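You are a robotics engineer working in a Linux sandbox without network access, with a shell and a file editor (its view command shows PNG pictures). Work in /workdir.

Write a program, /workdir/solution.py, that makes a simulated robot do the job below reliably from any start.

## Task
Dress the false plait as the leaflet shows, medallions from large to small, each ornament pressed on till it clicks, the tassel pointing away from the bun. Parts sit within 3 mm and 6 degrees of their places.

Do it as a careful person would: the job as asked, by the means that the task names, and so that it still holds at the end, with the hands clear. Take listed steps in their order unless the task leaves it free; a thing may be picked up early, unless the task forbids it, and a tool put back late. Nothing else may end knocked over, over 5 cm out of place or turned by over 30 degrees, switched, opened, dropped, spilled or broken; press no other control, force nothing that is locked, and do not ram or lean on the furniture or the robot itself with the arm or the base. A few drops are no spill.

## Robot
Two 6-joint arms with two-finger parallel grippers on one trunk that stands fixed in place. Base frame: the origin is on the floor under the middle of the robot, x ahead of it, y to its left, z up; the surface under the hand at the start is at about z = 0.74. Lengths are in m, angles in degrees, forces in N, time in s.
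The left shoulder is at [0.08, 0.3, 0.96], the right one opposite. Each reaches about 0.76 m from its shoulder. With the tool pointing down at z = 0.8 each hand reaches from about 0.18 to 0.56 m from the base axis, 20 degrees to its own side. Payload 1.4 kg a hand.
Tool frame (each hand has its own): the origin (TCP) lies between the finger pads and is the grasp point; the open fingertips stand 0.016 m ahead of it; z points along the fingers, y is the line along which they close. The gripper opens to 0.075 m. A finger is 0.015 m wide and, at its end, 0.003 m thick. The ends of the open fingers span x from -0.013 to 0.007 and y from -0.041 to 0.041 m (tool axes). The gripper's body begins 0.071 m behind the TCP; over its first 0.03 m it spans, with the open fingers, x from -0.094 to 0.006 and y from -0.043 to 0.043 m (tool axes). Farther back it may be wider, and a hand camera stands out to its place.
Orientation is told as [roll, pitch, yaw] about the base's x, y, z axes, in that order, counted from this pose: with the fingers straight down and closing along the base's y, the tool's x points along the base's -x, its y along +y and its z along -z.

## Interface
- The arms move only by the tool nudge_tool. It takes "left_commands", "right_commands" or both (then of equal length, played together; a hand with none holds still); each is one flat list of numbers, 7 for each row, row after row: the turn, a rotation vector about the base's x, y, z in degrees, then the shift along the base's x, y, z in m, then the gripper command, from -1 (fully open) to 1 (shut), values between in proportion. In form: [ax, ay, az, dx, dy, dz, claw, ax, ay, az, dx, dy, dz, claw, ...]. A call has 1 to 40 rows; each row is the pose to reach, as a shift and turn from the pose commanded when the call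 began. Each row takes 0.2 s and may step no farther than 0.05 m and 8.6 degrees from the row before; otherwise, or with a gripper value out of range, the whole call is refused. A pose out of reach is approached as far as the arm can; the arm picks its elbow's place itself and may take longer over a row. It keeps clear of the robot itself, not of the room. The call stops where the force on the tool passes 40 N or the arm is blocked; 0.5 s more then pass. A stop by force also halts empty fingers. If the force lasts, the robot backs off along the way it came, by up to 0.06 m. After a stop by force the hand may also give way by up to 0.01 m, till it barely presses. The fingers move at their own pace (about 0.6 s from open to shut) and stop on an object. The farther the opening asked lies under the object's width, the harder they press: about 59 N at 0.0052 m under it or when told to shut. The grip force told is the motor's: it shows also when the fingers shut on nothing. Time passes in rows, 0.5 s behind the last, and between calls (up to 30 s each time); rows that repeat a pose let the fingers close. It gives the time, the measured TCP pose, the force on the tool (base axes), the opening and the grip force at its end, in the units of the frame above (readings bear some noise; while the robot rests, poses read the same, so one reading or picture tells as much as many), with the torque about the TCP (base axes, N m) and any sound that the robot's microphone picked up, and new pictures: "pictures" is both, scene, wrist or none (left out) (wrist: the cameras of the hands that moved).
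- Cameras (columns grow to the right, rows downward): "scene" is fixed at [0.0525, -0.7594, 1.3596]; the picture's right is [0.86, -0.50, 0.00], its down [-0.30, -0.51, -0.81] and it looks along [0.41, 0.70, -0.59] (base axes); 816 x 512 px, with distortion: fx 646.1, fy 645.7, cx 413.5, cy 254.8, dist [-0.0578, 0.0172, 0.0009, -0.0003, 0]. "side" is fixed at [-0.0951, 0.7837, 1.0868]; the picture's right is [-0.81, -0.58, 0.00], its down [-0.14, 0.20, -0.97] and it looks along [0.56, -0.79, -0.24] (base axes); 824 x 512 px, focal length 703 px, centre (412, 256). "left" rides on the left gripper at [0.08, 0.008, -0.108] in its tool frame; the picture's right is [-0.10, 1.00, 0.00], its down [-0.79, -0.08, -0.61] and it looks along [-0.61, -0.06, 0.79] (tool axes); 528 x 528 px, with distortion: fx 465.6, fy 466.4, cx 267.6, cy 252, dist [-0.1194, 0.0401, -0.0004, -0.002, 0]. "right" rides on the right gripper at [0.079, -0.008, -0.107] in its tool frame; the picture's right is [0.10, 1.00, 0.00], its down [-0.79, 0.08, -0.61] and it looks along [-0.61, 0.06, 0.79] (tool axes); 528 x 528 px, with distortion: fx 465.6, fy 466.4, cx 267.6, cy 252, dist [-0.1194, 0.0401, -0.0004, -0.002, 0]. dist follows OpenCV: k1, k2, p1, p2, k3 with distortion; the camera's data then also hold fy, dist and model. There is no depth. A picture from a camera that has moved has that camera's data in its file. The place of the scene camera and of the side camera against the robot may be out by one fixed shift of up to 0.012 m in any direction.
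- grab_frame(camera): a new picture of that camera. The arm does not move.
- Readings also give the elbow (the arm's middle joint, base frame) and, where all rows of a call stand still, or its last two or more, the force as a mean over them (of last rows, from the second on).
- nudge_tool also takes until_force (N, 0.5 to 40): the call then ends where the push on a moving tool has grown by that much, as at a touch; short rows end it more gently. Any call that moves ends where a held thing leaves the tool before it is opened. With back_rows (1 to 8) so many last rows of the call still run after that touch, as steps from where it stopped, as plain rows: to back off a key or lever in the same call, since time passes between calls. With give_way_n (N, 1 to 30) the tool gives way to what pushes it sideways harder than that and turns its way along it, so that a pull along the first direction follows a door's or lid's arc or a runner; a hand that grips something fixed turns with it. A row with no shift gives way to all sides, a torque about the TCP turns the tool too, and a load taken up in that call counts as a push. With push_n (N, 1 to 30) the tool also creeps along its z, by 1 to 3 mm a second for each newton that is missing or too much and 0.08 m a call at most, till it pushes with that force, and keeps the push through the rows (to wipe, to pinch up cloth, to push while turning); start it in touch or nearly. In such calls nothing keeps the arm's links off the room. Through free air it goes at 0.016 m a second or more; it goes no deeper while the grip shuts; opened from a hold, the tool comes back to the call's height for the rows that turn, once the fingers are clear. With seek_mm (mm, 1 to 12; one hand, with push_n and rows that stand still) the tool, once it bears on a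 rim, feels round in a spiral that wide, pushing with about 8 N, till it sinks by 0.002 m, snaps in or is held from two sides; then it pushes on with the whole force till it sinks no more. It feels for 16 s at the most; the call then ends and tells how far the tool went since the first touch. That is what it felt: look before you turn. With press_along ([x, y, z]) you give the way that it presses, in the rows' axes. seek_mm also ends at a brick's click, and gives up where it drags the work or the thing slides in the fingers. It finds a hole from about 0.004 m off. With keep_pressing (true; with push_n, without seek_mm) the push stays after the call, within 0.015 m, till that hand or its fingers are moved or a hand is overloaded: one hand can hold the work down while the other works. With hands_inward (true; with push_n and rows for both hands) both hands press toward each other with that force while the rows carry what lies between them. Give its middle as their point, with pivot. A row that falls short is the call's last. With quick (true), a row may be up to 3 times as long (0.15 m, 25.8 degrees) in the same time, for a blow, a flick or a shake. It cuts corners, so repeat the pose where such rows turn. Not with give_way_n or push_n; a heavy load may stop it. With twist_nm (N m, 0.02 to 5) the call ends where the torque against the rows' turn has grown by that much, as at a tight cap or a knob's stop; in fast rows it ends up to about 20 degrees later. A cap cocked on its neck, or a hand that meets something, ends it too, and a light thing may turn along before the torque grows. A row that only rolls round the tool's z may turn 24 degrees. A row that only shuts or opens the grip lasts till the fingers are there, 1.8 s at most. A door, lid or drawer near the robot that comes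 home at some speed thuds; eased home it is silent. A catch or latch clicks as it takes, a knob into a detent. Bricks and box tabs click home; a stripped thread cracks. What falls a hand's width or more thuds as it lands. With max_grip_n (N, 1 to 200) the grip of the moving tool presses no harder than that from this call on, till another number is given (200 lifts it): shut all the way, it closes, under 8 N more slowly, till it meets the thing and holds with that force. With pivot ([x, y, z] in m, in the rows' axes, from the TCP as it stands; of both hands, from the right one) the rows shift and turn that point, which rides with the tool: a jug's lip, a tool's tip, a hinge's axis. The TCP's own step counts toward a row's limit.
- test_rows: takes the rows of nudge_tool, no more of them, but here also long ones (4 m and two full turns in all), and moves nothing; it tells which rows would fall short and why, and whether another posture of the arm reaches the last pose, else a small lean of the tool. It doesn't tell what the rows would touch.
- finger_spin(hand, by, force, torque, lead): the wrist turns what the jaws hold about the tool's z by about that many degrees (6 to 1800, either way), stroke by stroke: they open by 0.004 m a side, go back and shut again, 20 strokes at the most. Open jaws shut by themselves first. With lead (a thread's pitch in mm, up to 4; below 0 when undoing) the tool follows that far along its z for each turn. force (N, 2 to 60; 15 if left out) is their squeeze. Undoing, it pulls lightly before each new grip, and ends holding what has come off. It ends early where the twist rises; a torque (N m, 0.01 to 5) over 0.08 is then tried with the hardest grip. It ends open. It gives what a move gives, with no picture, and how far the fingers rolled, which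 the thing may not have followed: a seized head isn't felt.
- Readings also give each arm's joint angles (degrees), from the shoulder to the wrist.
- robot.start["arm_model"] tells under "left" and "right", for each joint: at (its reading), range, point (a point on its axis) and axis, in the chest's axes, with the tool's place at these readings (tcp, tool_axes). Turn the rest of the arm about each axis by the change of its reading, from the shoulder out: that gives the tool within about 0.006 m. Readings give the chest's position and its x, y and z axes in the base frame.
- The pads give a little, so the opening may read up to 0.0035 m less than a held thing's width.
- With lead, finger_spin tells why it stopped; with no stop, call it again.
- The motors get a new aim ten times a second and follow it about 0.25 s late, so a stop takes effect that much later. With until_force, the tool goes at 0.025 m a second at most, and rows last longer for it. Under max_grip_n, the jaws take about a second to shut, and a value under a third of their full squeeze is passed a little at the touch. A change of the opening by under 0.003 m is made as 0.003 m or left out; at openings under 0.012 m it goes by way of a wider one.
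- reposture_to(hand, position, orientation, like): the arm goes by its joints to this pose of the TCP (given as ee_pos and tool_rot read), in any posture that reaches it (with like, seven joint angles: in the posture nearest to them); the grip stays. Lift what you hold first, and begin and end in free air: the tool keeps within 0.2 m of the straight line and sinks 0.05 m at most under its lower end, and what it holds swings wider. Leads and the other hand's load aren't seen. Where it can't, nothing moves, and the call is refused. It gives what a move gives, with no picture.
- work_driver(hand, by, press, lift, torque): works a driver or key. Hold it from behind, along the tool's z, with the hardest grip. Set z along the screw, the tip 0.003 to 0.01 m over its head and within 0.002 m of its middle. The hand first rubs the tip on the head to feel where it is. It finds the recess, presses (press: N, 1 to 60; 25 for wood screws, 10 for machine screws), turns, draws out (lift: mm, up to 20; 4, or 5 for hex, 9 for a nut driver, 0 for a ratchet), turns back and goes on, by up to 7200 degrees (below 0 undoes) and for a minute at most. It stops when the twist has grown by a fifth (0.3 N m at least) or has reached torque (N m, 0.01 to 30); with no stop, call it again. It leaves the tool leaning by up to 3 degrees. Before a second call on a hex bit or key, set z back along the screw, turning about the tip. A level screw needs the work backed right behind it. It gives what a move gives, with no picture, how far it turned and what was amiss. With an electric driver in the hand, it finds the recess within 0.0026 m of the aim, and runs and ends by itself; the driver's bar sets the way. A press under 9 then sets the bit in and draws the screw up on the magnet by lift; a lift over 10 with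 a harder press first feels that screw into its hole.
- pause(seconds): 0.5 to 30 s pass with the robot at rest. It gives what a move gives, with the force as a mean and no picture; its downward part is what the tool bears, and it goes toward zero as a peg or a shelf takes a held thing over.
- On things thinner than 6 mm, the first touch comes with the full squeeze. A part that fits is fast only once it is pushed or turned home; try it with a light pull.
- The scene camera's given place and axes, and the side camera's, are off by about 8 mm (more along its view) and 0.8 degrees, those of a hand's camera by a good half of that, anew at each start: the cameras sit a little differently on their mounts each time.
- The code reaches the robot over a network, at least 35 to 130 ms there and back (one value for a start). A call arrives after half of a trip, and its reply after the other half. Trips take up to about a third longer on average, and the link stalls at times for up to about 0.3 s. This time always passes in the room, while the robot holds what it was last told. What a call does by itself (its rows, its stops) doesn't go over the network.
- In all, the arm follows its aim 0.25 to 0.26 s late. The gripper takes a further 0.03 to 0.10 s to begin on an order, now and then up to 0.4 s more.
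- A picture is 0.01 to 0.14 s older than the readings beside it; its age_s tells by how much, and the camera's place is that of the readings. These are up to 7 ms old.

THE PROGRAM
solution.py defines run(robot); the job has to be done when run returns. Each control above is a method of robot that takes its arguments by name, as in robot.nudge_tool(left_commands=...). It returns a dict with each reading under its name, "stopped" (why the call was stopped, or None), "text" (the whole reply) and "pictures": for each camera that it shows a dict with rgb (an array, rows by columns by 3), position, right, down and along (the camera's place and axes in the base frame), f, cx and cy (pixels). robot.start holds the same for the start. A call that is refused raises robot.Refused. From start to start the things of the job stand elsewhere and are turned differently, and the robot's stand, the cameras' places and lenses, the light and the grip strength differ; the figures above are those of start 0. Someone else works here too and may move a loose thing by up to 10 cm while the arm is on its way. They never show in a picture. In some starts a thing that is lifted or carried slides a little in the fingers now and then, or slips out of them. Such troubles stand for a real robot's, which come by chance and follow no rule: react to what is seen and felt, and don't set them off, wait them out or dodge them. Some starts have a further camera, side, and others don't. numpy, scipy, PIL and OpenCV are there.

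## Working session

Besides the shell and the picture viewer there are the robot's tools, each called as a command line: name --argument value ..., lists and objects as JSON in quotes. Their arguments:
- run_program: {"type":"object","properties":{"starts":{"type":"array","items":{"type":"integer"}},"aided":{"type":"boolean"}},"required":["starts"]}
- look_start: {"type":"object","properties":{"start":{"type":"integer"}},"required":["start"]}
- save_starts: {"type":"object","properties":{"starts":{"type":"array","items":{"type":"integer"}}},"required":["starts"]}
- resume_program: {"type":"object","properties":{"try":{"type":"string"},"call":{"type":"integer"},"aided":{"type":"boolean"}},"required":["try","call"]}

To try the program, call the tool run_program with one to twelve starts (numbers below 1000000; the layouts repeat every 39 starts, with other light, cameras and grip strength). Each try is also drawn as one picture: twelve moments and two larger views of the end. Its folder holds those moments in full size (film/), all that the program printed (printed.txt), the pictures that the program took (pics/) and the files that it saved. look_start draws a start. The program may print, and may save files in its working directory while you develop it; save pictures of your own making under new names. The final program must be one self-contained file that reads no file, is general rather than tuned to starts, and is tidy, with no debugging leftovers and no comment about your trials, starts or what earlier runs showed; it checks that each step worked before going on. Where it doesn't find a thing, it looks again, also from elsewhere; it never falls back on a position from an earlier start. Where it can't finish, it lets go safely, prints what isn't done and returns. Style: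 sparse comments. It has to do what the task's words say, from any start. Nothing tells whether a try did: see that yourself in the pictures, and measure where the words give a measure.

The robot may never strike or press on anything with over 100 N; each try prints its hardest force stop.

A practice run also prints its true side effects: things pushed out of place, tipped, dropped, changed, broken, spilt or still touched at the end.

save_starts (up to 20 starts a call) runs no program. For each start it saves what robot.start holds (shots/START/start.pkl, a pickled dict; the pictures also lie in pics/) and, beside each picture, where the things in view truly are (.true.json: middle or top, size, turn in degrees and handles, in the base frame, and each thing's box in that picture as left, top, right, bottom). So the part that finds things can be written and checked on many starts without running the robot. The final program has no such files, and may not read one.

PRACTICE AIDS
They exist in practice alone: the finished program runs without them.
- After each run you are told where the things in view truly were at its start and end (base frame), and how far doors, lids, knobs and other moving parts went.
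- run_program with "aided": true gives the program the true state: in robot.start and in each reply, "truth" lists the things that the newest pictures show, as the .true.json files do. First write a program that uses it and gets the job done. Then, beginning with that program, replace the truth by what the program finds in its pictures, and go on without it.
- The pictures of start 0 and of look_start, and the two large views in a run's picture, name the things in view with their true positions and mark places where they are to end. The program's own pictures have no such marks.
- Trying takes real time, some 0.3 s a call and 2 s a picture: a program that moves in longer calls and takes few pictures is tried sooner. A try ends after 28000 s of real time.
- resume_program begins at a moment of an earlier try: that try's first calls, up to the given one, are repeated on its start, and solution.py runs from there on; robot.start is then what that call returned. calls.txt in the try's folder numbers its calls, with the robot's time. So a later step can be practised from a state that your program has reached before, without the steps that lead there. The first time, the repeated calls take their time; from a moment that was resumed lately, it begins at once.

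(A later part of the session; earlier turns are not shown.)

run_program --starts '[359563,178176,434002,702554,70631,95954,881168,581913,118702,403452,631097,80816]'

```text
start 359563: the program ran to its end; ended at 503 s after 294 calls; force stops 0; side effects: none; picture: runs/030_start359563/film.png
truly, at the start (base frame, m): false plait middle [0.309, -0.038, 0.759], turned -85.0 degrees; large head jewel middle [0.439, -0.438, 0.75], turned -79.0 degrees; sun ornament middle [0.333, 0.267, 0.75], turned -86.0 degrees; moon ornament middle [0.337, -0.371, 0.75], turned -79.0 degrees; large medallion middle [0.413, 0.36, 0.75], turned -86.0 degrees; large medallion middle [0.42, 0.275, 0.75], turned -86.0 degrees; medium medallion middle [0.428, -0.354, 0.75], turned -79.0 degrees; small medallion middle [0.326, 0.357, 0.75], turned -86.0 degrees; small medallion middle [0.371, 0.315, 0.75], turned -86.0 degrees; plait tassel middle [0.359, -0.446, 0.754], turned -79.0 degrees; jewellery tray middle [0.392, -0.406, 0.745], turned -79.0 degrees; jewellery tray middle [0.374, 0.315, 0.745], turned -86.0 degrees; school bottle middle [0.268, -0.68, 0.813], turned -90.0 degrees; screw lid middle [0.173, -0.695, 0.761], turned 90.0 degrees; plait leaflet middle [0.52, -0.062, 0.873], turned -93.0 degrees; dust cap middle [0.068, -0.705, 0.764], turned 90.0 degrees
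truly, at the end (base frame, m): false plait middle [0.309, -0.038, 0.759], turned -85.0 degrees; large head jewel middle [0.296, 0.103, 0.779], turned -85.0 degrees; sun ornament middle [0.318, 0.151, 0.779], turned -85.0 degrees; moon ornament middle [0.266, 0.146, 0.779], turned -85.0 degrees; large medallion middle [0.302, 0.037, 0.779], turned -85.0 degrees; large medallion middle [0.307, -0.017, 0.779], turned -85.0 degrees; medium medallion middle [0.311, -0.066, 0.779], turned -85.0 degrees; small medallion middle [0.315, -0.11, 0.779], turned -85.0 degrees; small medallion middle [0.319, -0.148, 0.779], turned -84.0 degrees; plait tassel middle [0.324, -0.206, 0.782], turned -85.0 degrees; jewellery tray middle [0.374, 0.315, 0.745], turned -86.0 degrees; jewellery tray middle [0.392, -0.406, 0.745], turned -79.0 degrees; folded uniform t-shirt middle [0.14, 0.605, 0.771], turned -89.0 degrees; school bottle middle [0.268, -0.68, 0.813], turned -90.0 degrees; folded uniform t-shirt middle [0.143, 0.609, 0.75], turned -91.0 degrees; plait leaflet middle [0.52, -0.062, 0.873], turned -93.0 degrees

start 178176: the program ran to its end; ended at 521 s after 306 calls; force stops 0; side effects: none; picture: runs/030_start178176/film.png
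truly, at the start (base frame, m): false plait middle [0.415, -0.063, 0.759], turned -94.0 degrees; large head jewel middle [0.553, -0.443, 0.75], turned -82.0 degrees; sun ornament middle [0.427, 0.266, 0.75], turned -94.0 degrees; moon ornament middle [0.455, -0.37, 0.75], turned -82.0 degrees; large medallion middle [0.519, 0.347, 0.75], turned -94.0 degrees; large medallion middle [0.515, 0.262, 0.75], turned -94.0 degrees; medium medallion middle [0.546, -0.358, 0.75], turned -82.0 degrees; small medallion middle [0.433, 0.355, 0.75], turned -94.0 degrees; small medallion middle [0.472, 0.308, 0.75], turned -94.0 degrees; plait tassel middle [0.473, -0.447, 0.754], turned -82.0 degrees; folded uniform t-shirt middle [0.24, 0.605, 0.771], turned -89.0 degrees; folded uniform t-shirt middle [0.243, 0.609, 0.75], turned -91.0 degrees; drinking spout middle [0.218, -0.63, 0.755], turned 90.0 degrees; school bottle middle [0.368, -0.68, 0.813], turned -90.0 degrees; jewellery tray middle [0.508, -0.408, 0.745], turned -82.0 degrees; screw lid middle [0.273, -0.695, 0.761], turned 90.0 degrees
truly, at the end (base frame, m): false plait middle [0.414, -0.064, 0.759], turned -94.0 degrees; large head jewel middle [0.424, 0.078, 0.779], turned -94.0 degrees; sun ornament middle [0.453, 0.121, 0.779], turned -94.0 degrees; moon ornament middle [0.401, 0.125, 0.779], turned -94.0 degrees; large medallion middle [0.419, 0.011, 0.779], turned -94.0 degrees; large medallion middle [0.415, -0.043, 0.779], turned -94.0 degrees; medium medallion middle [0.412, -0.092, 0.779], turned -94.0 degrees; small medallion middle [0.409, -0.135, 0.779], turned -95.0 degrees; small medallion middle [0.406, -0.174, 0.779], turned -93.0 degrees; plait tassel middle [0.402, -0.232, 0.782],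 turned -94.0 degrees; jewellery tray middle [0.475, 0.308, 0.745], turned -94.0 degrees; jewellery tray middle [0.508, -0.408, 0.745], turned -82.0 degrees; folded uniform t-shirt middle [0.24, 0.605, 0.771], turned -89.0 degrees; folded uniform t-shirt middle [0.243, 0.609, 0.75], turned -91.0 degrees; drinking spout middle [0.218, -0.63, 0.755], turned 90.0 degrees; school bottle middle [0.368, -0.68, 0.813], turned -90.0 degrees

start 434002: the program ran to its end; ended at 656 s after 358 calls; force stops 0; side effects: none; picture: runs/030_start434002/film.png
truly, at the start (base frame, m): false plait middle [0.461, -0.156, 0.759], turned -89.0 degrees; large head jewel middle [0.56, -0.547, 0.75], turned -90.0 degrees; sun ornament middle [0.447, 0.147, 0.75], turned -94.0 degrees; moon ornament middle [0.474, -0.461, 0.75], turned -90.0 degrees; large medallion middle [0.54, 0.227, 0.75], turned -94.0 degrees; large medallion middle [0.535, 0.142, 0.75], turned -94.0 degrees; medium medallion middle [0.566, -0.462, 0.75], turned -90.0 degrees; small medallion middle [0.453, 0.236, 0.75], turned -94.0 degrees; small medallion middle [0.492, 0.188, 0.75], turned -94.0 degrees; plait tassel middle [0.48, -0.539, 0.754], turned -90.0 degrees; folded uniform t-shirt middle [0.29, 0.505, 0.771], turned -89.0 degrees; folded uniform t-shirt middle [0.293, 0.509, 0.75], turned -91.0 degrees; jewellery tray middle [0.52, -0.507, 0.745], turned -90.0 degrees; school bottle middle [0.418, -0.78, 0.813], turned -90.0 degrees; dust cap middle [0.218, -0.805, 0.764], turned 90.0 degrees; jewellery tray middle [0.495, 0.188, 0.745], turned -94.0 degrees
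truly, at the end (base frame, m): false plait middle [0.462, -0.156, 0.759], turned -89.0 degrees; large head jewel middle [0.459, -0.014, 0.779], turned -90.0 degrees; sun ornament middle [0.484, 0.031, 0.779], turned -89.0 degrees; moon ornament middle [0.432, 0.03, 0.779], turned -89.0 degrees; large medallion middle [0.46, -0.081, 0.779], turned -89.0 degrees; large medallion middle [0.461, -0.135, 0.779], turned -89.0 degrees; medium medallion middle [0.462, -0.184, 0.779], turned -89.0 degrees; small medallion middle [0.463, -0.228, 0.779], turned -88.0 degrees; small medallion middle [0.464, -0.267, 0.779], turned -89.0 degrees; plait tassel middle [0.465, -0.325, 0.782], turned -88.0 degrees; folded uniform t-shirt middle [0.29, 0.505, 0.771], turned -89.0 degrees; folded uniform t-shirt middle [0.293, 0.509, 0.75], turned -91.0 degrees; jewellery tray middle [0.52, -0.507, 0.745], turned -90.0 degrees; jewellery tray middle [0.495, 0.188, 0.745], turned -94.0 degrees; plait leaflet middle [0.659, -0.148, 0.873], turned -86.0 degrees; school bottle middle [0.418, -0.78, 0.813], turned -90.0 degrees

start 702554: the program ran to its end; ended at 617 s after 350 calls; force stops 0; side effects: none; picture: runs/030_start702554/film.png
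truly, at the start (base frame, m): false plait middle [0.491, 0.061, 0.759], turned -91.0 degrees; large head jewel middle [0.594, -0.351, 0.75], turned -110.0 degrees; sun ornament middle [0.479, 0.376, 0.75], turned -97.0 degrees; moon ornament middle [0.542, -0.241, 0.75], turned -110.0 degrees; large medallion middle [0.575, 0.452, 0.75], turned -97.0 degrees; large medallion middle [0.567, 0.368, 0.75], turned -97.0 degrees; medium medallion middle [0.629, -0.273, 0.75], turned -110.0 degrees; small medallion middle [0.489, 0.465, 0.75], turned -97.0 degrees; small medallion middle [0.526, 0.416, 0.75], turned -97.0 degrees; plait tassel middle [0.522, -0.317, 0.754], turned -110.0 degrees; drinking spout middle [0.318, -0.53, 0.755], turned 90.0 degrees; dust cap middle [0.268, -0.605, 0.764], turned 90.0 degrees; school bottle middle [0.468, -0.58, 0.813], turned -90.0 degrees; screw lid middle [0.373, -0.595, 0.761], turned 90.0 degrees; folded uniform t-shirt middle [0.34, 0.705, 0.771], turned -89.0 degrees; folded uniform t-shirt middle [0.343, 0.709, 0.75], turned -91.0 degrees
truly, at the end (base frame, m): false plait middle [0.491, 0.06, 0.759], turned -91.0 degrees; large head jewel middle [0.495, 0.202, 0.779], turned -92.0 degrees; sun ornament middle [0.522, 0.247, 0.779], turned -92.0 degrees; moon ornament middle [0.47, 0.248, 0.779], turned -91.0 degrees; large medallion middle [0.493, 0.135, 0.779], turned -91.0 degrees; large medallion middle [0.492, 0.081, 0.779], turned -91.0 degrees; medium medallion middle [0.49, 0.032, 0.779], turned -92.0 degrees; small medallion middle [0.489, -0.011, 0.779], turned -91.0 degrees; small medallion middle [0.488, -0.05, 0.779], turned -91.0 degrees; plait tassel middle [0.487, -0.108, 0.782], turned -91.0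 degrees; drinking spout middle [0.318, -0.53, 0.755], turned 90.0 degrees; dust cap middle [0.268, -0.605, 0.764], turned 90.0 degrees; screw lid middle [0.373, -0.595, 0.761], turned 90.0 degrees; school bottle middle [0.468, -0.58, 0.813], turned -90.0 degrees; jewellery tray middle [0.529, 0.415, 0.745], turned -97.0 degrees; jewellery tray middle [0.571, -0.3, 0.745], turned -110.0 degrees

start 70631: the program ran to its end; ended at 577 s after 307 calls; force stops 0; side effects: none; picture: runs/030_start70631/film.png
truly, at the start (base frame, m): false plait middle [0.421, -0.013, 0.759], turned -94.0 degrees; large head jewel middle [0.496, -0.411, 0.75], turned -91.0 degrees; sun ornament middle [0.396, 0.311, 0.75], turned -81.0 degrees; moon ornament middle [0.411, -0.324, 0.75], turned -91.0 degrees; large medallion middle [0.468, 0.411, 0.75], turned -81.0 degrees; large medallion middle [0.483, 0.327, 0.75], turned -81.0 degrees; medium medallion middle [0.503, -0.326, 0.75], turned -91.0 degrees; small medallion middle [0.382, 0.4, 0.75], turned -81.0 degrees; small medallion middle [0.431, 0.362, 0.75], turned -81.0 degrees; plait tassel middle [0.416, -0.402, 0.754], turned -91.0 degrees; jewellery tray middle [0.457, -0.37, 0.745], turned -91.0 degrees; school bottle middle [0.368, -0.63, 0.813], turned -90.0 degrees; drinking spout middle [0.218, -0.58, 0.755], turned 90.0 degrees; jewellery tray middle [0.433, 0.363, 0.745], turned -81.0 degrees; screw lid middle [0.273, -0.645, 0.761], turned 90.0 degrees; plait leaflet middle [0.627, 0.02, 0.873], turned -87.0 degrees
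truly, at the end (base frame, m): false plait middle [0.42, -0.013, 0.759], turned -94.0 degrees; large head jewel middle [0.43, 0.129, 0.779], turned -93.0 degrees; sun ornament middle [0.459, 0.172, 0.779], turned -94.0 degrees; moon ornament middle [0.407, 0.176, 0.779], turned -94.0 degrees; large medallion middle [0.425, 0.062, 0.779], turned -94.0 degrees; large medallion middle [0.422, 0.008, 0.779], turned -93.0 degrees; medium medallion middle [0.419, -0.041, 0.779], turned -94.0 degrees; small medallion middle [0.416, -0.085, 0.779], turned -93.0 degrees; small medallion middle [0.413, -0.123, 0.779], turned -93.0 degrees; plait tassel middle [0.409, -0.181, 0.782], turned -94.0 degrees; jewellery tray middle [0.433, 0.362, 0.745], turned -81.0 degrees; jewellery tray middle [0.457, -0.37, 0.745], turned -91.0 degrees; drinking spout middle [0.218, -0.58, 0.755], turned 90.0 degrees; school bottle middle [0.368, -0.63, 0.813], turned -90.0 degrees; folded uniform t-shirt middle [0.24, 0.655, 0.771], turned -89.0 degrees; screw lid middle [0.273, -0.645, 0.761], turned 90.0 degrees

start 95954: the program ran to its end; ended at 517 s after 298 calls; force stops 0; side effects: none; picture: runs/030_start95954/film.png
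truly, at the start (base frame, m): false plait middle [0.316, -0.002, 0.759], turned -91.0 degrees; large head jewel middle [0.386, -0.408, 0.75], turned -92.0 degrees; sun ornament middle [0.283, 0.307, 0.75], turned -86.0 degrees; moon ornament middle [0.301, -0.32, 0.75], turned -92.0 degrees; large medallion middle [0.364, 0.4, 0.75], turned -86.0 degrees; large medallion middle [0.37, 0.315, 0.75], turned -86.0 degrees; medium medallion middle [0.393, -0.323, 0.75], turned -92.0 degrees; small medallion middle [0.277, 0.397, 0.75], turned -86.0 degrees; small medallion middle [0.322, 0.355, 0.75], turned -86.0 degrees; plait tassel middle [0.306, -0.398, 0.754], turned -92.0 degrees; jewellery tray middle [0.347, -0.367, 0.745], turned -92.0 degrees; jewellery tray middle [0.325, 0.355, 0.745], turned -86.0 degrees; school bottle middle [0.268, -0.63, 0.813], turned -90.0 degrees; plait leaflet middle [0.533, 0.015, 0.873], turned -90.0 degrees; bottle leaflet middle [0.467, -0.76, 0.873], turned -90.0 degrees; folded uniform t-shirt middle [0.14, 0.655, 0.771], turned -89.0 degrees
truly, at the end (base frame, m): false plait middle [0.316, -0.002, 0.759], turned -91.0 degrees; large head jewel middle [0.319, 0.14, 0.779], turned -91.0 degrees; sun ornament middle [0.346, 0.184, 0.779], turned -91.0 degrees; moon ornament middle [0.294, 0.185, 0.779], turned -91.0 degrees; large medallion middle [0.318, 0.073, 0.779], turned -91.0 degrees; large medallion middle [0.317, 0.019, 0.779], turned -91.0 degrees; medium medallion middle [0.316, -0.03, 0.779], turned -91.0 degrees; small medallion middle [0.315, -0.074, 0.779], turned -91.0 degrees; small medallion middle [0.314, -0.113, 0.779], turned -91.0 degrees; plait tassel middle [0.313, -0.171, 0.782], turned -91.0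 degrees; jewellery tray middle [0.325, 0.355, 0.745], turned -87.0 degrees; jewellery tray middle [0.347, -0.367, 0.745], turned -92.0 degrees; school bottle middle [0.268, -0.63, 0.813], turned -90.0 degrees; folded uniform t-shirt middle [0.14, 0.655, 0.771], turned -89.0 degrees; folded uniform t-shirt middle [0.143, 0.659, 0.75], turned -91.0 degrees; bottle leaflet middle [0.467, -0.76, 0.873], turned -90.0 degrees

start 881168: the program ran to its end; ended at 606 s after 342 calls; force stops 0; side effects: none; picture: runs/030_start881168/film.png
truly, at the start (base frame, m): false plait middle [0.421, -0.013, 0.759], turned -94.0 degrees; large head jewel middle [0.495, -0.411, 0.75], turned -91.0 degrees; sun ornament middle [0.396, 0.311, 0.75], turned -81.0 degrees; moon ornament middle [0.411, -0.324, 0.75], turned -91.0 degrees; large medallion middle [0.468, 0.411, 0.75], turned -81.0 degrees; large medallion middle [0.483, 0.327, 0.75], turned -81.0 degrees; medium medallion middle [0.503, -0.326, 0.75], turned -91.0 degrees; small medallion middle [0.382, 0.4, 0.75], turned -81.0 degrees; small medallion middle [0.431, 0.362, 0.75], turned -81.0 degrees; plait tassel middle [0.416, -0.402, 0.754], turned -91.0 degrees; folded uniform t-shirt middle [0.24, 0.655, 0.771], turned -89.0 degrees; folded uniform t-shirt middle [0.243, 0.659, 0.75], turned -91.0 degrees; jewellery tray middle [0.456, -0.37, 0.745], turned -91.0 degrees; school bottle middle [0.368, -0.63, 0.813], turned -90.0 degrees; drinking spout middle [0.218, -0.58, 0.755], turned 90.0 degrees; screw lid middle [0.273, -0.645, 0.761], turned 90.0 degrees
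truly, at the end (base frame, m): false plait middle [0.421, -0.013, 0.759], turned -94.0 degrees; large head jewel middle [0.431, 0.129, 0.779], turned -93.0 degrees; sun ornament middle [0.46, 0.172, 0.779], turned -94.0 degrees; moon ornament middle [0.408, 0.175, 0.779], turned -94.0 degrees; large medallion middle [0.426, 0.062, 0.779], turned -94.0 degrees; large medallion middle [0.423, 0.008, 0.779], turned -94.0 degrees; medium medallion middle [0.419, -0.041, 0.779], turned -94.0 degrees; small medallion middle [0.416, -0.085, 0.779], turned -94.0 degrees; small medallion middle [0.414, -0.124, 0.779], turned -94.0 degrees; plait tassel middle [0.41, -0.182, 0.782], turned -94.0 degrees; jewellery tray middle [0.434, 0.362, 0.745], turned -81.0 degrees; jewellery tray middle [0.457, -0.37, 0.745], turned -91.0 degrees; drinking spout middle [0.218, -0.58, 0.755], turned 90.0 degrees; school bottle middle [0.368, -0.63, 0.813], turned -90.0 degrees; screw lid middle [0.273, -0.645, 0.761], turned 90.0 degrees; folded uniform t-shirt middle [0.24, 0.655, 0.771], turned -89.0 degrees

start 581913: the program ran to its end; ended at 595 s after 344 calls; force stops 0; side effects: none; picture: runs/030_start581913/film.png
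truly, at the start (base frame, m): false plait middle [0.409, 0.062, 0.759], turned -89.0 degrees; large head jewel middle [0.582, -0.313, 0.75], turned -88.0 degrees; sun ornament middle [0.439, 0.372, 0.75], turned -98.0 degrees; moon ornament middle [0.493, -0.231, 0.75], turned -88.0 degrees; large medallion middle [0.537, 0.447, 0.75], turned -98.0 degrees; large medallion middle [0.527, 0.362, 0.75], turned -98.0 degrees; medium medallion middle [0.585, -0.228, 0.75], turned -88.0 degrees; small medallion middle [0.451, 0.461, 0.75], turned -98.0 degrees; small medallion middle [0.487, 0.411, 0.75], turned -98.0 degrees; plait tassel middle [0.502, -0.309, 0.754], turned -88.0 degrees; folded uniform t-shirt middle [0.24, 0.705, 0.771], turned -89.0 degrees; school bottle middle [0.368, -0.58, 0.813], turned -90.0 degrees; folded uniform t-shirt middle [0.243, 0.709, 0.75], turned -91.0 degrees; screw lid middle [0.273, -0.595, 0.761], turned 90.0 degrees; jewellery tray middle [0.541, -0.274, 0.745], turned -88.0 degrees; jewellery tray middle [0.49, 0.411, 0.745], turned -98.0 degrees
truly, at the end (base frame, m): false plait middle [0.409, 0.063, 0.759], turned -89.0 degrees; large head jewel middle [0.407, 0.205, 0.779], turned -90.0 degrees; sun ornament middle [0.433, 0.25, 0.779], turned -89.0 degrees; moon ornament middle [0.381, 0.249, 0.779], turned -89.0 degrees; large medallion middle [0.408, 0.138, 0.779], turned -89.0 degrees; large medallion middle [0.409, 0.084, 0.779], turned -89.0 degrees; medium medallion middle [0.409, 0.035, 0.779], turned -90.0 degrees; small medallion middle [0.41, -0.009, 0.779], turned -89.0 degrees; small medallion middle [0.41, -0.048, 0.779], turned -89.0 degrees; plait tassel middle [0.411, -0.106, 0.782], turned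 -89.0 degrees; school bottle middle [0.368, -0.58, 0.813], turned -90.0 degrees; jewellery tray middle [0.49, 0.411, 0.745], turned -98.0 degrees; screw lid middle [0.273, -0.595, 0.761], turned 90.0 degrees; jewellery tray middle [0.541, -0.274, 0.745], turned -88.0 degrees; folded uniform t-shirt middle [0.24, 0.705, 0.771], turned -89.0 degrees; folded uniform t-shirt middle [0.243, 0.709, 0.75], turned -91.0 degrees

start 118702: the program ran to its end; ended at 525 s after 291 calls; force stops 0; side effects: none; picture: runs/030_start118702/film.png
truly, at the start (base frame, m): false plait middle [0.329, -0.06, 0.759], turned -84.0 degrees; large head jewel middle [0.458, -0.458, 0.75], turned -89.0 degrees; sun ornament middle [0.324, 0.28, 0.75], turned -91.0 degrees; moon ornament middle [0.37, -0.375, 0.75], turned -89.0 degrees; large medallion middle [0.413, 0.365, 0.75], turned -91.0 degrees; large medallion middle [0.412, 0.28, 0.75], turned -91.0 degrees; medium medallion middle [0.462, -0.373, 0.75], turned -89.0 degrees; small medallion middle [0.326, 0.37, 0.75], turned -91.0 degrees; small medallion middle [0.367, 0.324, 0.75], turned -91.0 degrees; plait tassel middle [0.378, -0.453, 0.754], turned -89.0 degrees; jewellery tray middle [0.37, 0.324, 0.745], turned -91.0 degrees; jewellery tray middle [0.417, -0.419, 0.745], turned -89.0 degrees; school bottle middle [0.268, -0.68, 0.813], turned -90.0 degrees; plait leaflet middle [0.531, -0.033, 0.873], turned -89.0 degrees; dust cap middle [0.068, -0.705, 0.764], turned 90.0 degrees
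truly, at the end (base frame, m): false plait middle [0.33, -0.059, 0.759], turned -84.0 degrees; large head jewel middle [0.315, 0.082, 0.779], turned -84.0 degrees; sun ornament middle [0.336, 0.13, 0.779], turned -84.0 degrees; moon ornament middle [0.284, 0.124, 0.779], turned -84.0 degrees; large medallion middle [0.322, 0.015, 0.779], turned -84.0 degrees; large medallion middle [0.328, -0.038, 0.779], turned -84.0 degrees; medium medallion middle [0.333, -0.087, 0.779], turned -84.0 degrees; small medallion middle [0.337, -0.131, 0.779], turned -84.0 degrees; small medallion middle [0.341, -0.169, 0.779], turned -84.0 degrees; plait tassel middle [0.348, -0.227, 0.782], turned -84.0 degrees; jewellery tray middle [0.37, 0.324, 0.745], turned -91.0 degrees; jewellery tray middle [0.417, -0.419, 0.745], turned -89.0 degrees; folded uniform t-shirt middle [0.14, 0.605, 0.771], turned -89.0 degrees; school bottle middle [0.268, -0.68, 0.813], turned -90.0 degrees; plait leaflet middle [0.531, -0.033, 0.873], turned -89.0 degrees; dust cap middle [0.068, -0.705, 0.764], turned 90.0 degrees

start 403452: the program ran to its end; ended at 715 s after 400 calls; force stops 0; side effects: none; picture: runs/030_start403452/film.png
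truly, at the start (base frame, m): false plait middle [0.493, -0.063, 0.759], turned -86.0 degrees; large head jewel middle [0.523, -0.465, 0.75], turned -95.0 degrees; sun ornament middle [0.533, 0.268, 0.75], turned -92.0 degrees; moon ornament middle [0.444, -0.373, 0.75], turned -95.0 degrees; large medallion middle [0.623, 0.351, 0.75], turned -92.0 degrees; large medallion middle [0.621, 0.267, 0.75], turned -92.0 degrees; medium medallion middle [0.536, -0.381, 0.75], turned -95.0 degrees; small medallion middle [0.536, 0.358, 0.75], turned -92.0 degrees; small medallion middle [0.576, 0.311, 0.75], turned -92.0 degrees; plait tassel middle [0.444, -0.451, 0.754], turned -95.0 degrees; folded uniform t-shirt middle [0.29, 0.605, 0.771], turned -89.0 degrees; folded uniform t-shirt middle [0.293, 0.609, 0.75], turned -91.0 degrees; drinking spout middle [0.268, -0.63, 0.755], turned 90.0 degrees; jewellery tray middle [0.487, -0.422, 0.745], turned -95.0 degrees; school bottle middle [0.418, -0.68, 0.813], turned -90.0 degrees; screw lid middle [0.323, -0.695, 0.761], turned 90.0 degrees
truly, at the end (base frame, m): false plait middle [0.493, -0.063, 0.759], turned -86.0 degrees; large head jewel middle [0.483, 0.079, 0.779], turned -86.0 degrees; sun ornament middle [0.506, 0.126, 0.779], turned -87.0 degrees; moon ornament middle [0.454, 0.122, 0.779], turned -86.0 degrees; large medallion middle [0.488, 0.012, 0.779], turned -87.0 degrees; large medallion middle [0.491, -0.042, 0.779], turned -87.0 degrees; medium medallion middle [0.495, -0.091, 0.779], turned -86.0 degrees; small medallion middle [0.498, -0.135, 0.779], turned -85.0 degrees; small medallion middle [0.5, -0.173, 0.779], turned -86.0 degrees; plait tassel middle [0.505, -0.231, 0.782], turned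 -86.0 degrees; jewellery tray middle [0.487, -0.422, 0.745], turned -95.0 degrees; folded uniform t-shirt middle [0.29, 0.605, 0.771], turned -89.0 degrees; folded uniform t-shirt middle [0.293, 0.609, 0.75], turned -91.0 degrees; drinking spout middle [0.268, -0.63, 0.755], turned 90.0 degrees; jewellery tray middle [0.579, 0.311, 0.745], turned -92.0 degrees; school bottle middle [0.418, -0.68, 0.813], turned -90.0 degrees

start 631097: the program ran to its end; ended at 536 s after 305 calls; force stops 0; side effects: none; picture: runs/030_start631097/film.png
truly, at the start (base frame, m): false plait middle [0.413, -0.047, 0.759], turned -95.0 degrees; large head jewel middle [0.456, -0.427, 0.75], turned -91.0 degrees; sun ornament middle [0.422, 0.261, 0.75], turned -80.0 degrees; moon ornament middle [0.37, -0.34, 0.75], turned -91.0 degrees; large medallion middle [0.493, 0.361, 0.75], turned -80.0 degrees; large medallion middle [0.508, 0.278, 0.75], turned -80.0 degrees; medium medallion middle [0.462, -0.342, 0.75], turned -91.0 degrees; small medallion middle [0.406, 0.349, 0.75], turned -80.0 degrees; small medallion middle [0.455, 0.312, 0.75], turned -80.0 degrees; plait tassel middle [0.376, -0.419, 0.754], turned -91.0 degrees; jewellery tray middle [0.416, -0.386, 0.745], turned -91.0 degrees; folded uniform t-shirt middle [0.24, 0.605, 0.771], turned -89.0 degrees; drinking spout middle [0.218, -0.63, 0.755], turned 90.0 degrees; school bottle middle [0.368, -0.68, 0.813], turned -90.0 degrees; screw lid middle [0.273, -0.695, 0.761], turned 90.0 degrees; dust cap middle [0.168, -0.705, 0.764], turned 90.0 degrees
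truly, at the end (base frame, m): false plait middle [0.413, -0.048, 0.759], turned -95.0 degrees; large head jewel middle [0.426, 0.094, 0.779], turned -95.0 degrees; sun ornament middle [0.456, 0.136, 0.779], turned -96.0 degrees; moon ornament middle [0.404, 0.141, 0.779], turned -95.0 degrees; large medallion middle [0.42, 0.027, 0.779], turned -95.0 degrees; large medallion middle [0.415, -0.027, 0.779], turned -95.0 degrees; medium medallion middle [0.411, -0.076, 0.779], turned -95.0 degrees; small medallion middle [0.407, -0.12, 0.779], turned -95.0 degrees; small medallion middle [0.404, -0.158, 0.779], turned -95.0 degrees; plait tassel middle [0.398, -0.216, 0.782], turned -95.0 degrees; jewellery tray middle [0.416, -0.386, 0.745], turned -91.0 degrees; jewellery tray middle [0.458, 0.313, 0.745], turned -80.0 degrees; drinking spout middle [0.218, -0.63, 0.755], turned 90.0 degrees; school bottle middle [0.368, -0.68, 0.813], turned -90.0 degrees; screw lid middle [0.273, -0.695, 0.761], turned 90.0 degrees; dust cap middle [0.168, -0.705, 0.764], turned 90.0 degrees

start 80816: the program ran to its end; ended at 630 s after 349 calls; force stops 0; side effects: none; picture: runs/030_start80816/film.png
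truly, at the start (base frame, m): false plait middle [0.491, 0.061, 0.759], turned -91.0 degrees; large head jewel middle [0.594, -0.351, 0.75], turned -110.0 degrees; sun ornament middle [0.479, 0.376, 0.75], turned -97.0 degrees; moon ornament middle [0.542, -0.241, 0.75], turned -110.0 degrees; large medallion middle [0.575, 0.452, 0.75], turned -97.0 degrees; large medallion middle [0.567, 0.368, 0.75], turned -97.0 degrees; medium medallion middle [0.629, -0.273, 0.75], turned -110.0 degrees; small medallion middle [0.489, 0.465, 0.75], turned -97.0 degrees; small medallion middle [0.526, 0.416, 0.75], turned -97.0 degrees; plait tassel middle [0.522, -0.317, 0.754], turned -110.0 degrees; drinking spout middle [0.318, -0.53, 0.755], turned 90.0 degrees; dust cap middle [0.268, -0.605, 0.764], turned 90.0 degrees; screw lid middle [0.373, -0.595, 0.761], turned 90.0 degrees; school bottle middle [0.468, -0.58, 0.813], turned -90.0 degrees; folded uniform t-shirt middle [0.34, 0.705, 0.771], turned -89.0 degrees; folded uniform t-shirt middle [0.343, 0.709, 0.75], turned -91.0 degrees
truly, at the end (base frame, m): false plait middle [0.491, 0.06, 0.759], turned -91.0 degrees; large head jewel middle [0.494, 0.202, 0.779], turned -92.0 degrees; sun ornament middle [0.521, 0.246, 0.779], turned -91.0 degrees; moon ornament middle [0.469, 0.248, 0.779], turned -91.0 degrees; large medallion middle [0.493, 0.135, 0.779], turned -91.0 degrees; large medallion middle [0.492, 0.081, 0.779], turned -91.0 degrees; medium medallion middle [0.491, 0.032, 0.779], turned -91.0 degrees; small medallion middle [0.49, -0.012, 0.779], turned -91.0 degrees; small medallion middle [0.489, -0.051, 0.779], turned -91.0 degrees; plait tassel middle [0.488, -0.109, 0.782], turned -91.0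 degrees; drinking spout middle [0.318, -0.53, 0.755], turned 90.0 degrees; dust cap middle [0.268, -0.605, 0.764], turned 90.0 degrees; screw lid middle [0.373, -0.595, 0.761], turned 90.0 degrees; school bottle middle [0.468, -0.58, 0.813], turned -90.0 degrees; jewellery tray middle [0.529, 0.415, 0.745], turned -97.0 degrees; jewellery tray middle [0.571, -0.3, 0.745], turned -110.0 degrees
```

```bash
cd /workdir; ls -d runs/030_*; ls runs/030_*403452*; for d in runs/030_*; do echo "$d calls=$(wc -l < $d/calls.txt) printed=$(wc -c < $d/printed.txt)"; done; grep -il "left the tool" runs/030_*/calls.txt; head -20 runs/030_*403452*/calls.txt | cut -c1-250; ls -l solution.py; md5sum solution.py
```

```text
runs/030_start118702
runs/030_start178176
runs/030_start359563
runs/030_start403452
runs/030_start434002
runs/030_start581913
runs/030_start631097
runs/030_start702554
runs/030_start70631
runs/030_start80816
runs/030_start881168
runs/030_start95954
calls.txt
film
film.png
pics
printed.txt
solution.py
runs/030_start118702 calls=291 printed=0
runs/030_start178176 calls=306 printed=0
runs/030_start359563 calls=294 printed=0
runs/030_start403452 calls=400 printed=0
runs/030_start434002 calls=358 printed=0
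runs/030_start581913 calls=344 printed=0
runs/030_start631097 calls=305 printed=0
runs/030_start702554 calls=350 printed=0
runs/030_start70631 calls=307 printed=0
runs/030_start80816 calls=349 printed=0
runs/030_start881168 calls=342 printed=0
runs/030_start95954 calls=298 printed=0
1 0.1 s grab_frame
2 0.2 s grab_frame
3 4.3 s nudge_tool
4 4.4 s grab_frame
5 8.4 s nudge_tool
6 8.5 s grab_frame
7 13.0 s nudge_tool
8 17.9 s nudge_tool
9 18.0 s grab_frame
10 22.5 s nudge_tool
11 22.6 s grab_frame
12 28.5 s nudge_tool
13 33.3 s nudge_tool
14 33.4 s grab_frame
15 38.4 s nudge_tool
16 38.5 s grab_frame
17 44.7 s nudge_tool
18 44.8 s grab_frame
19 47.2 s nudge_tool
20 47.3 s grab_frame
-rw-r--r-- 1 agent agent 65447 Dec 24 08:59 solution.py
57aa2547435c3e24189a5a2352176169  solution.py
```

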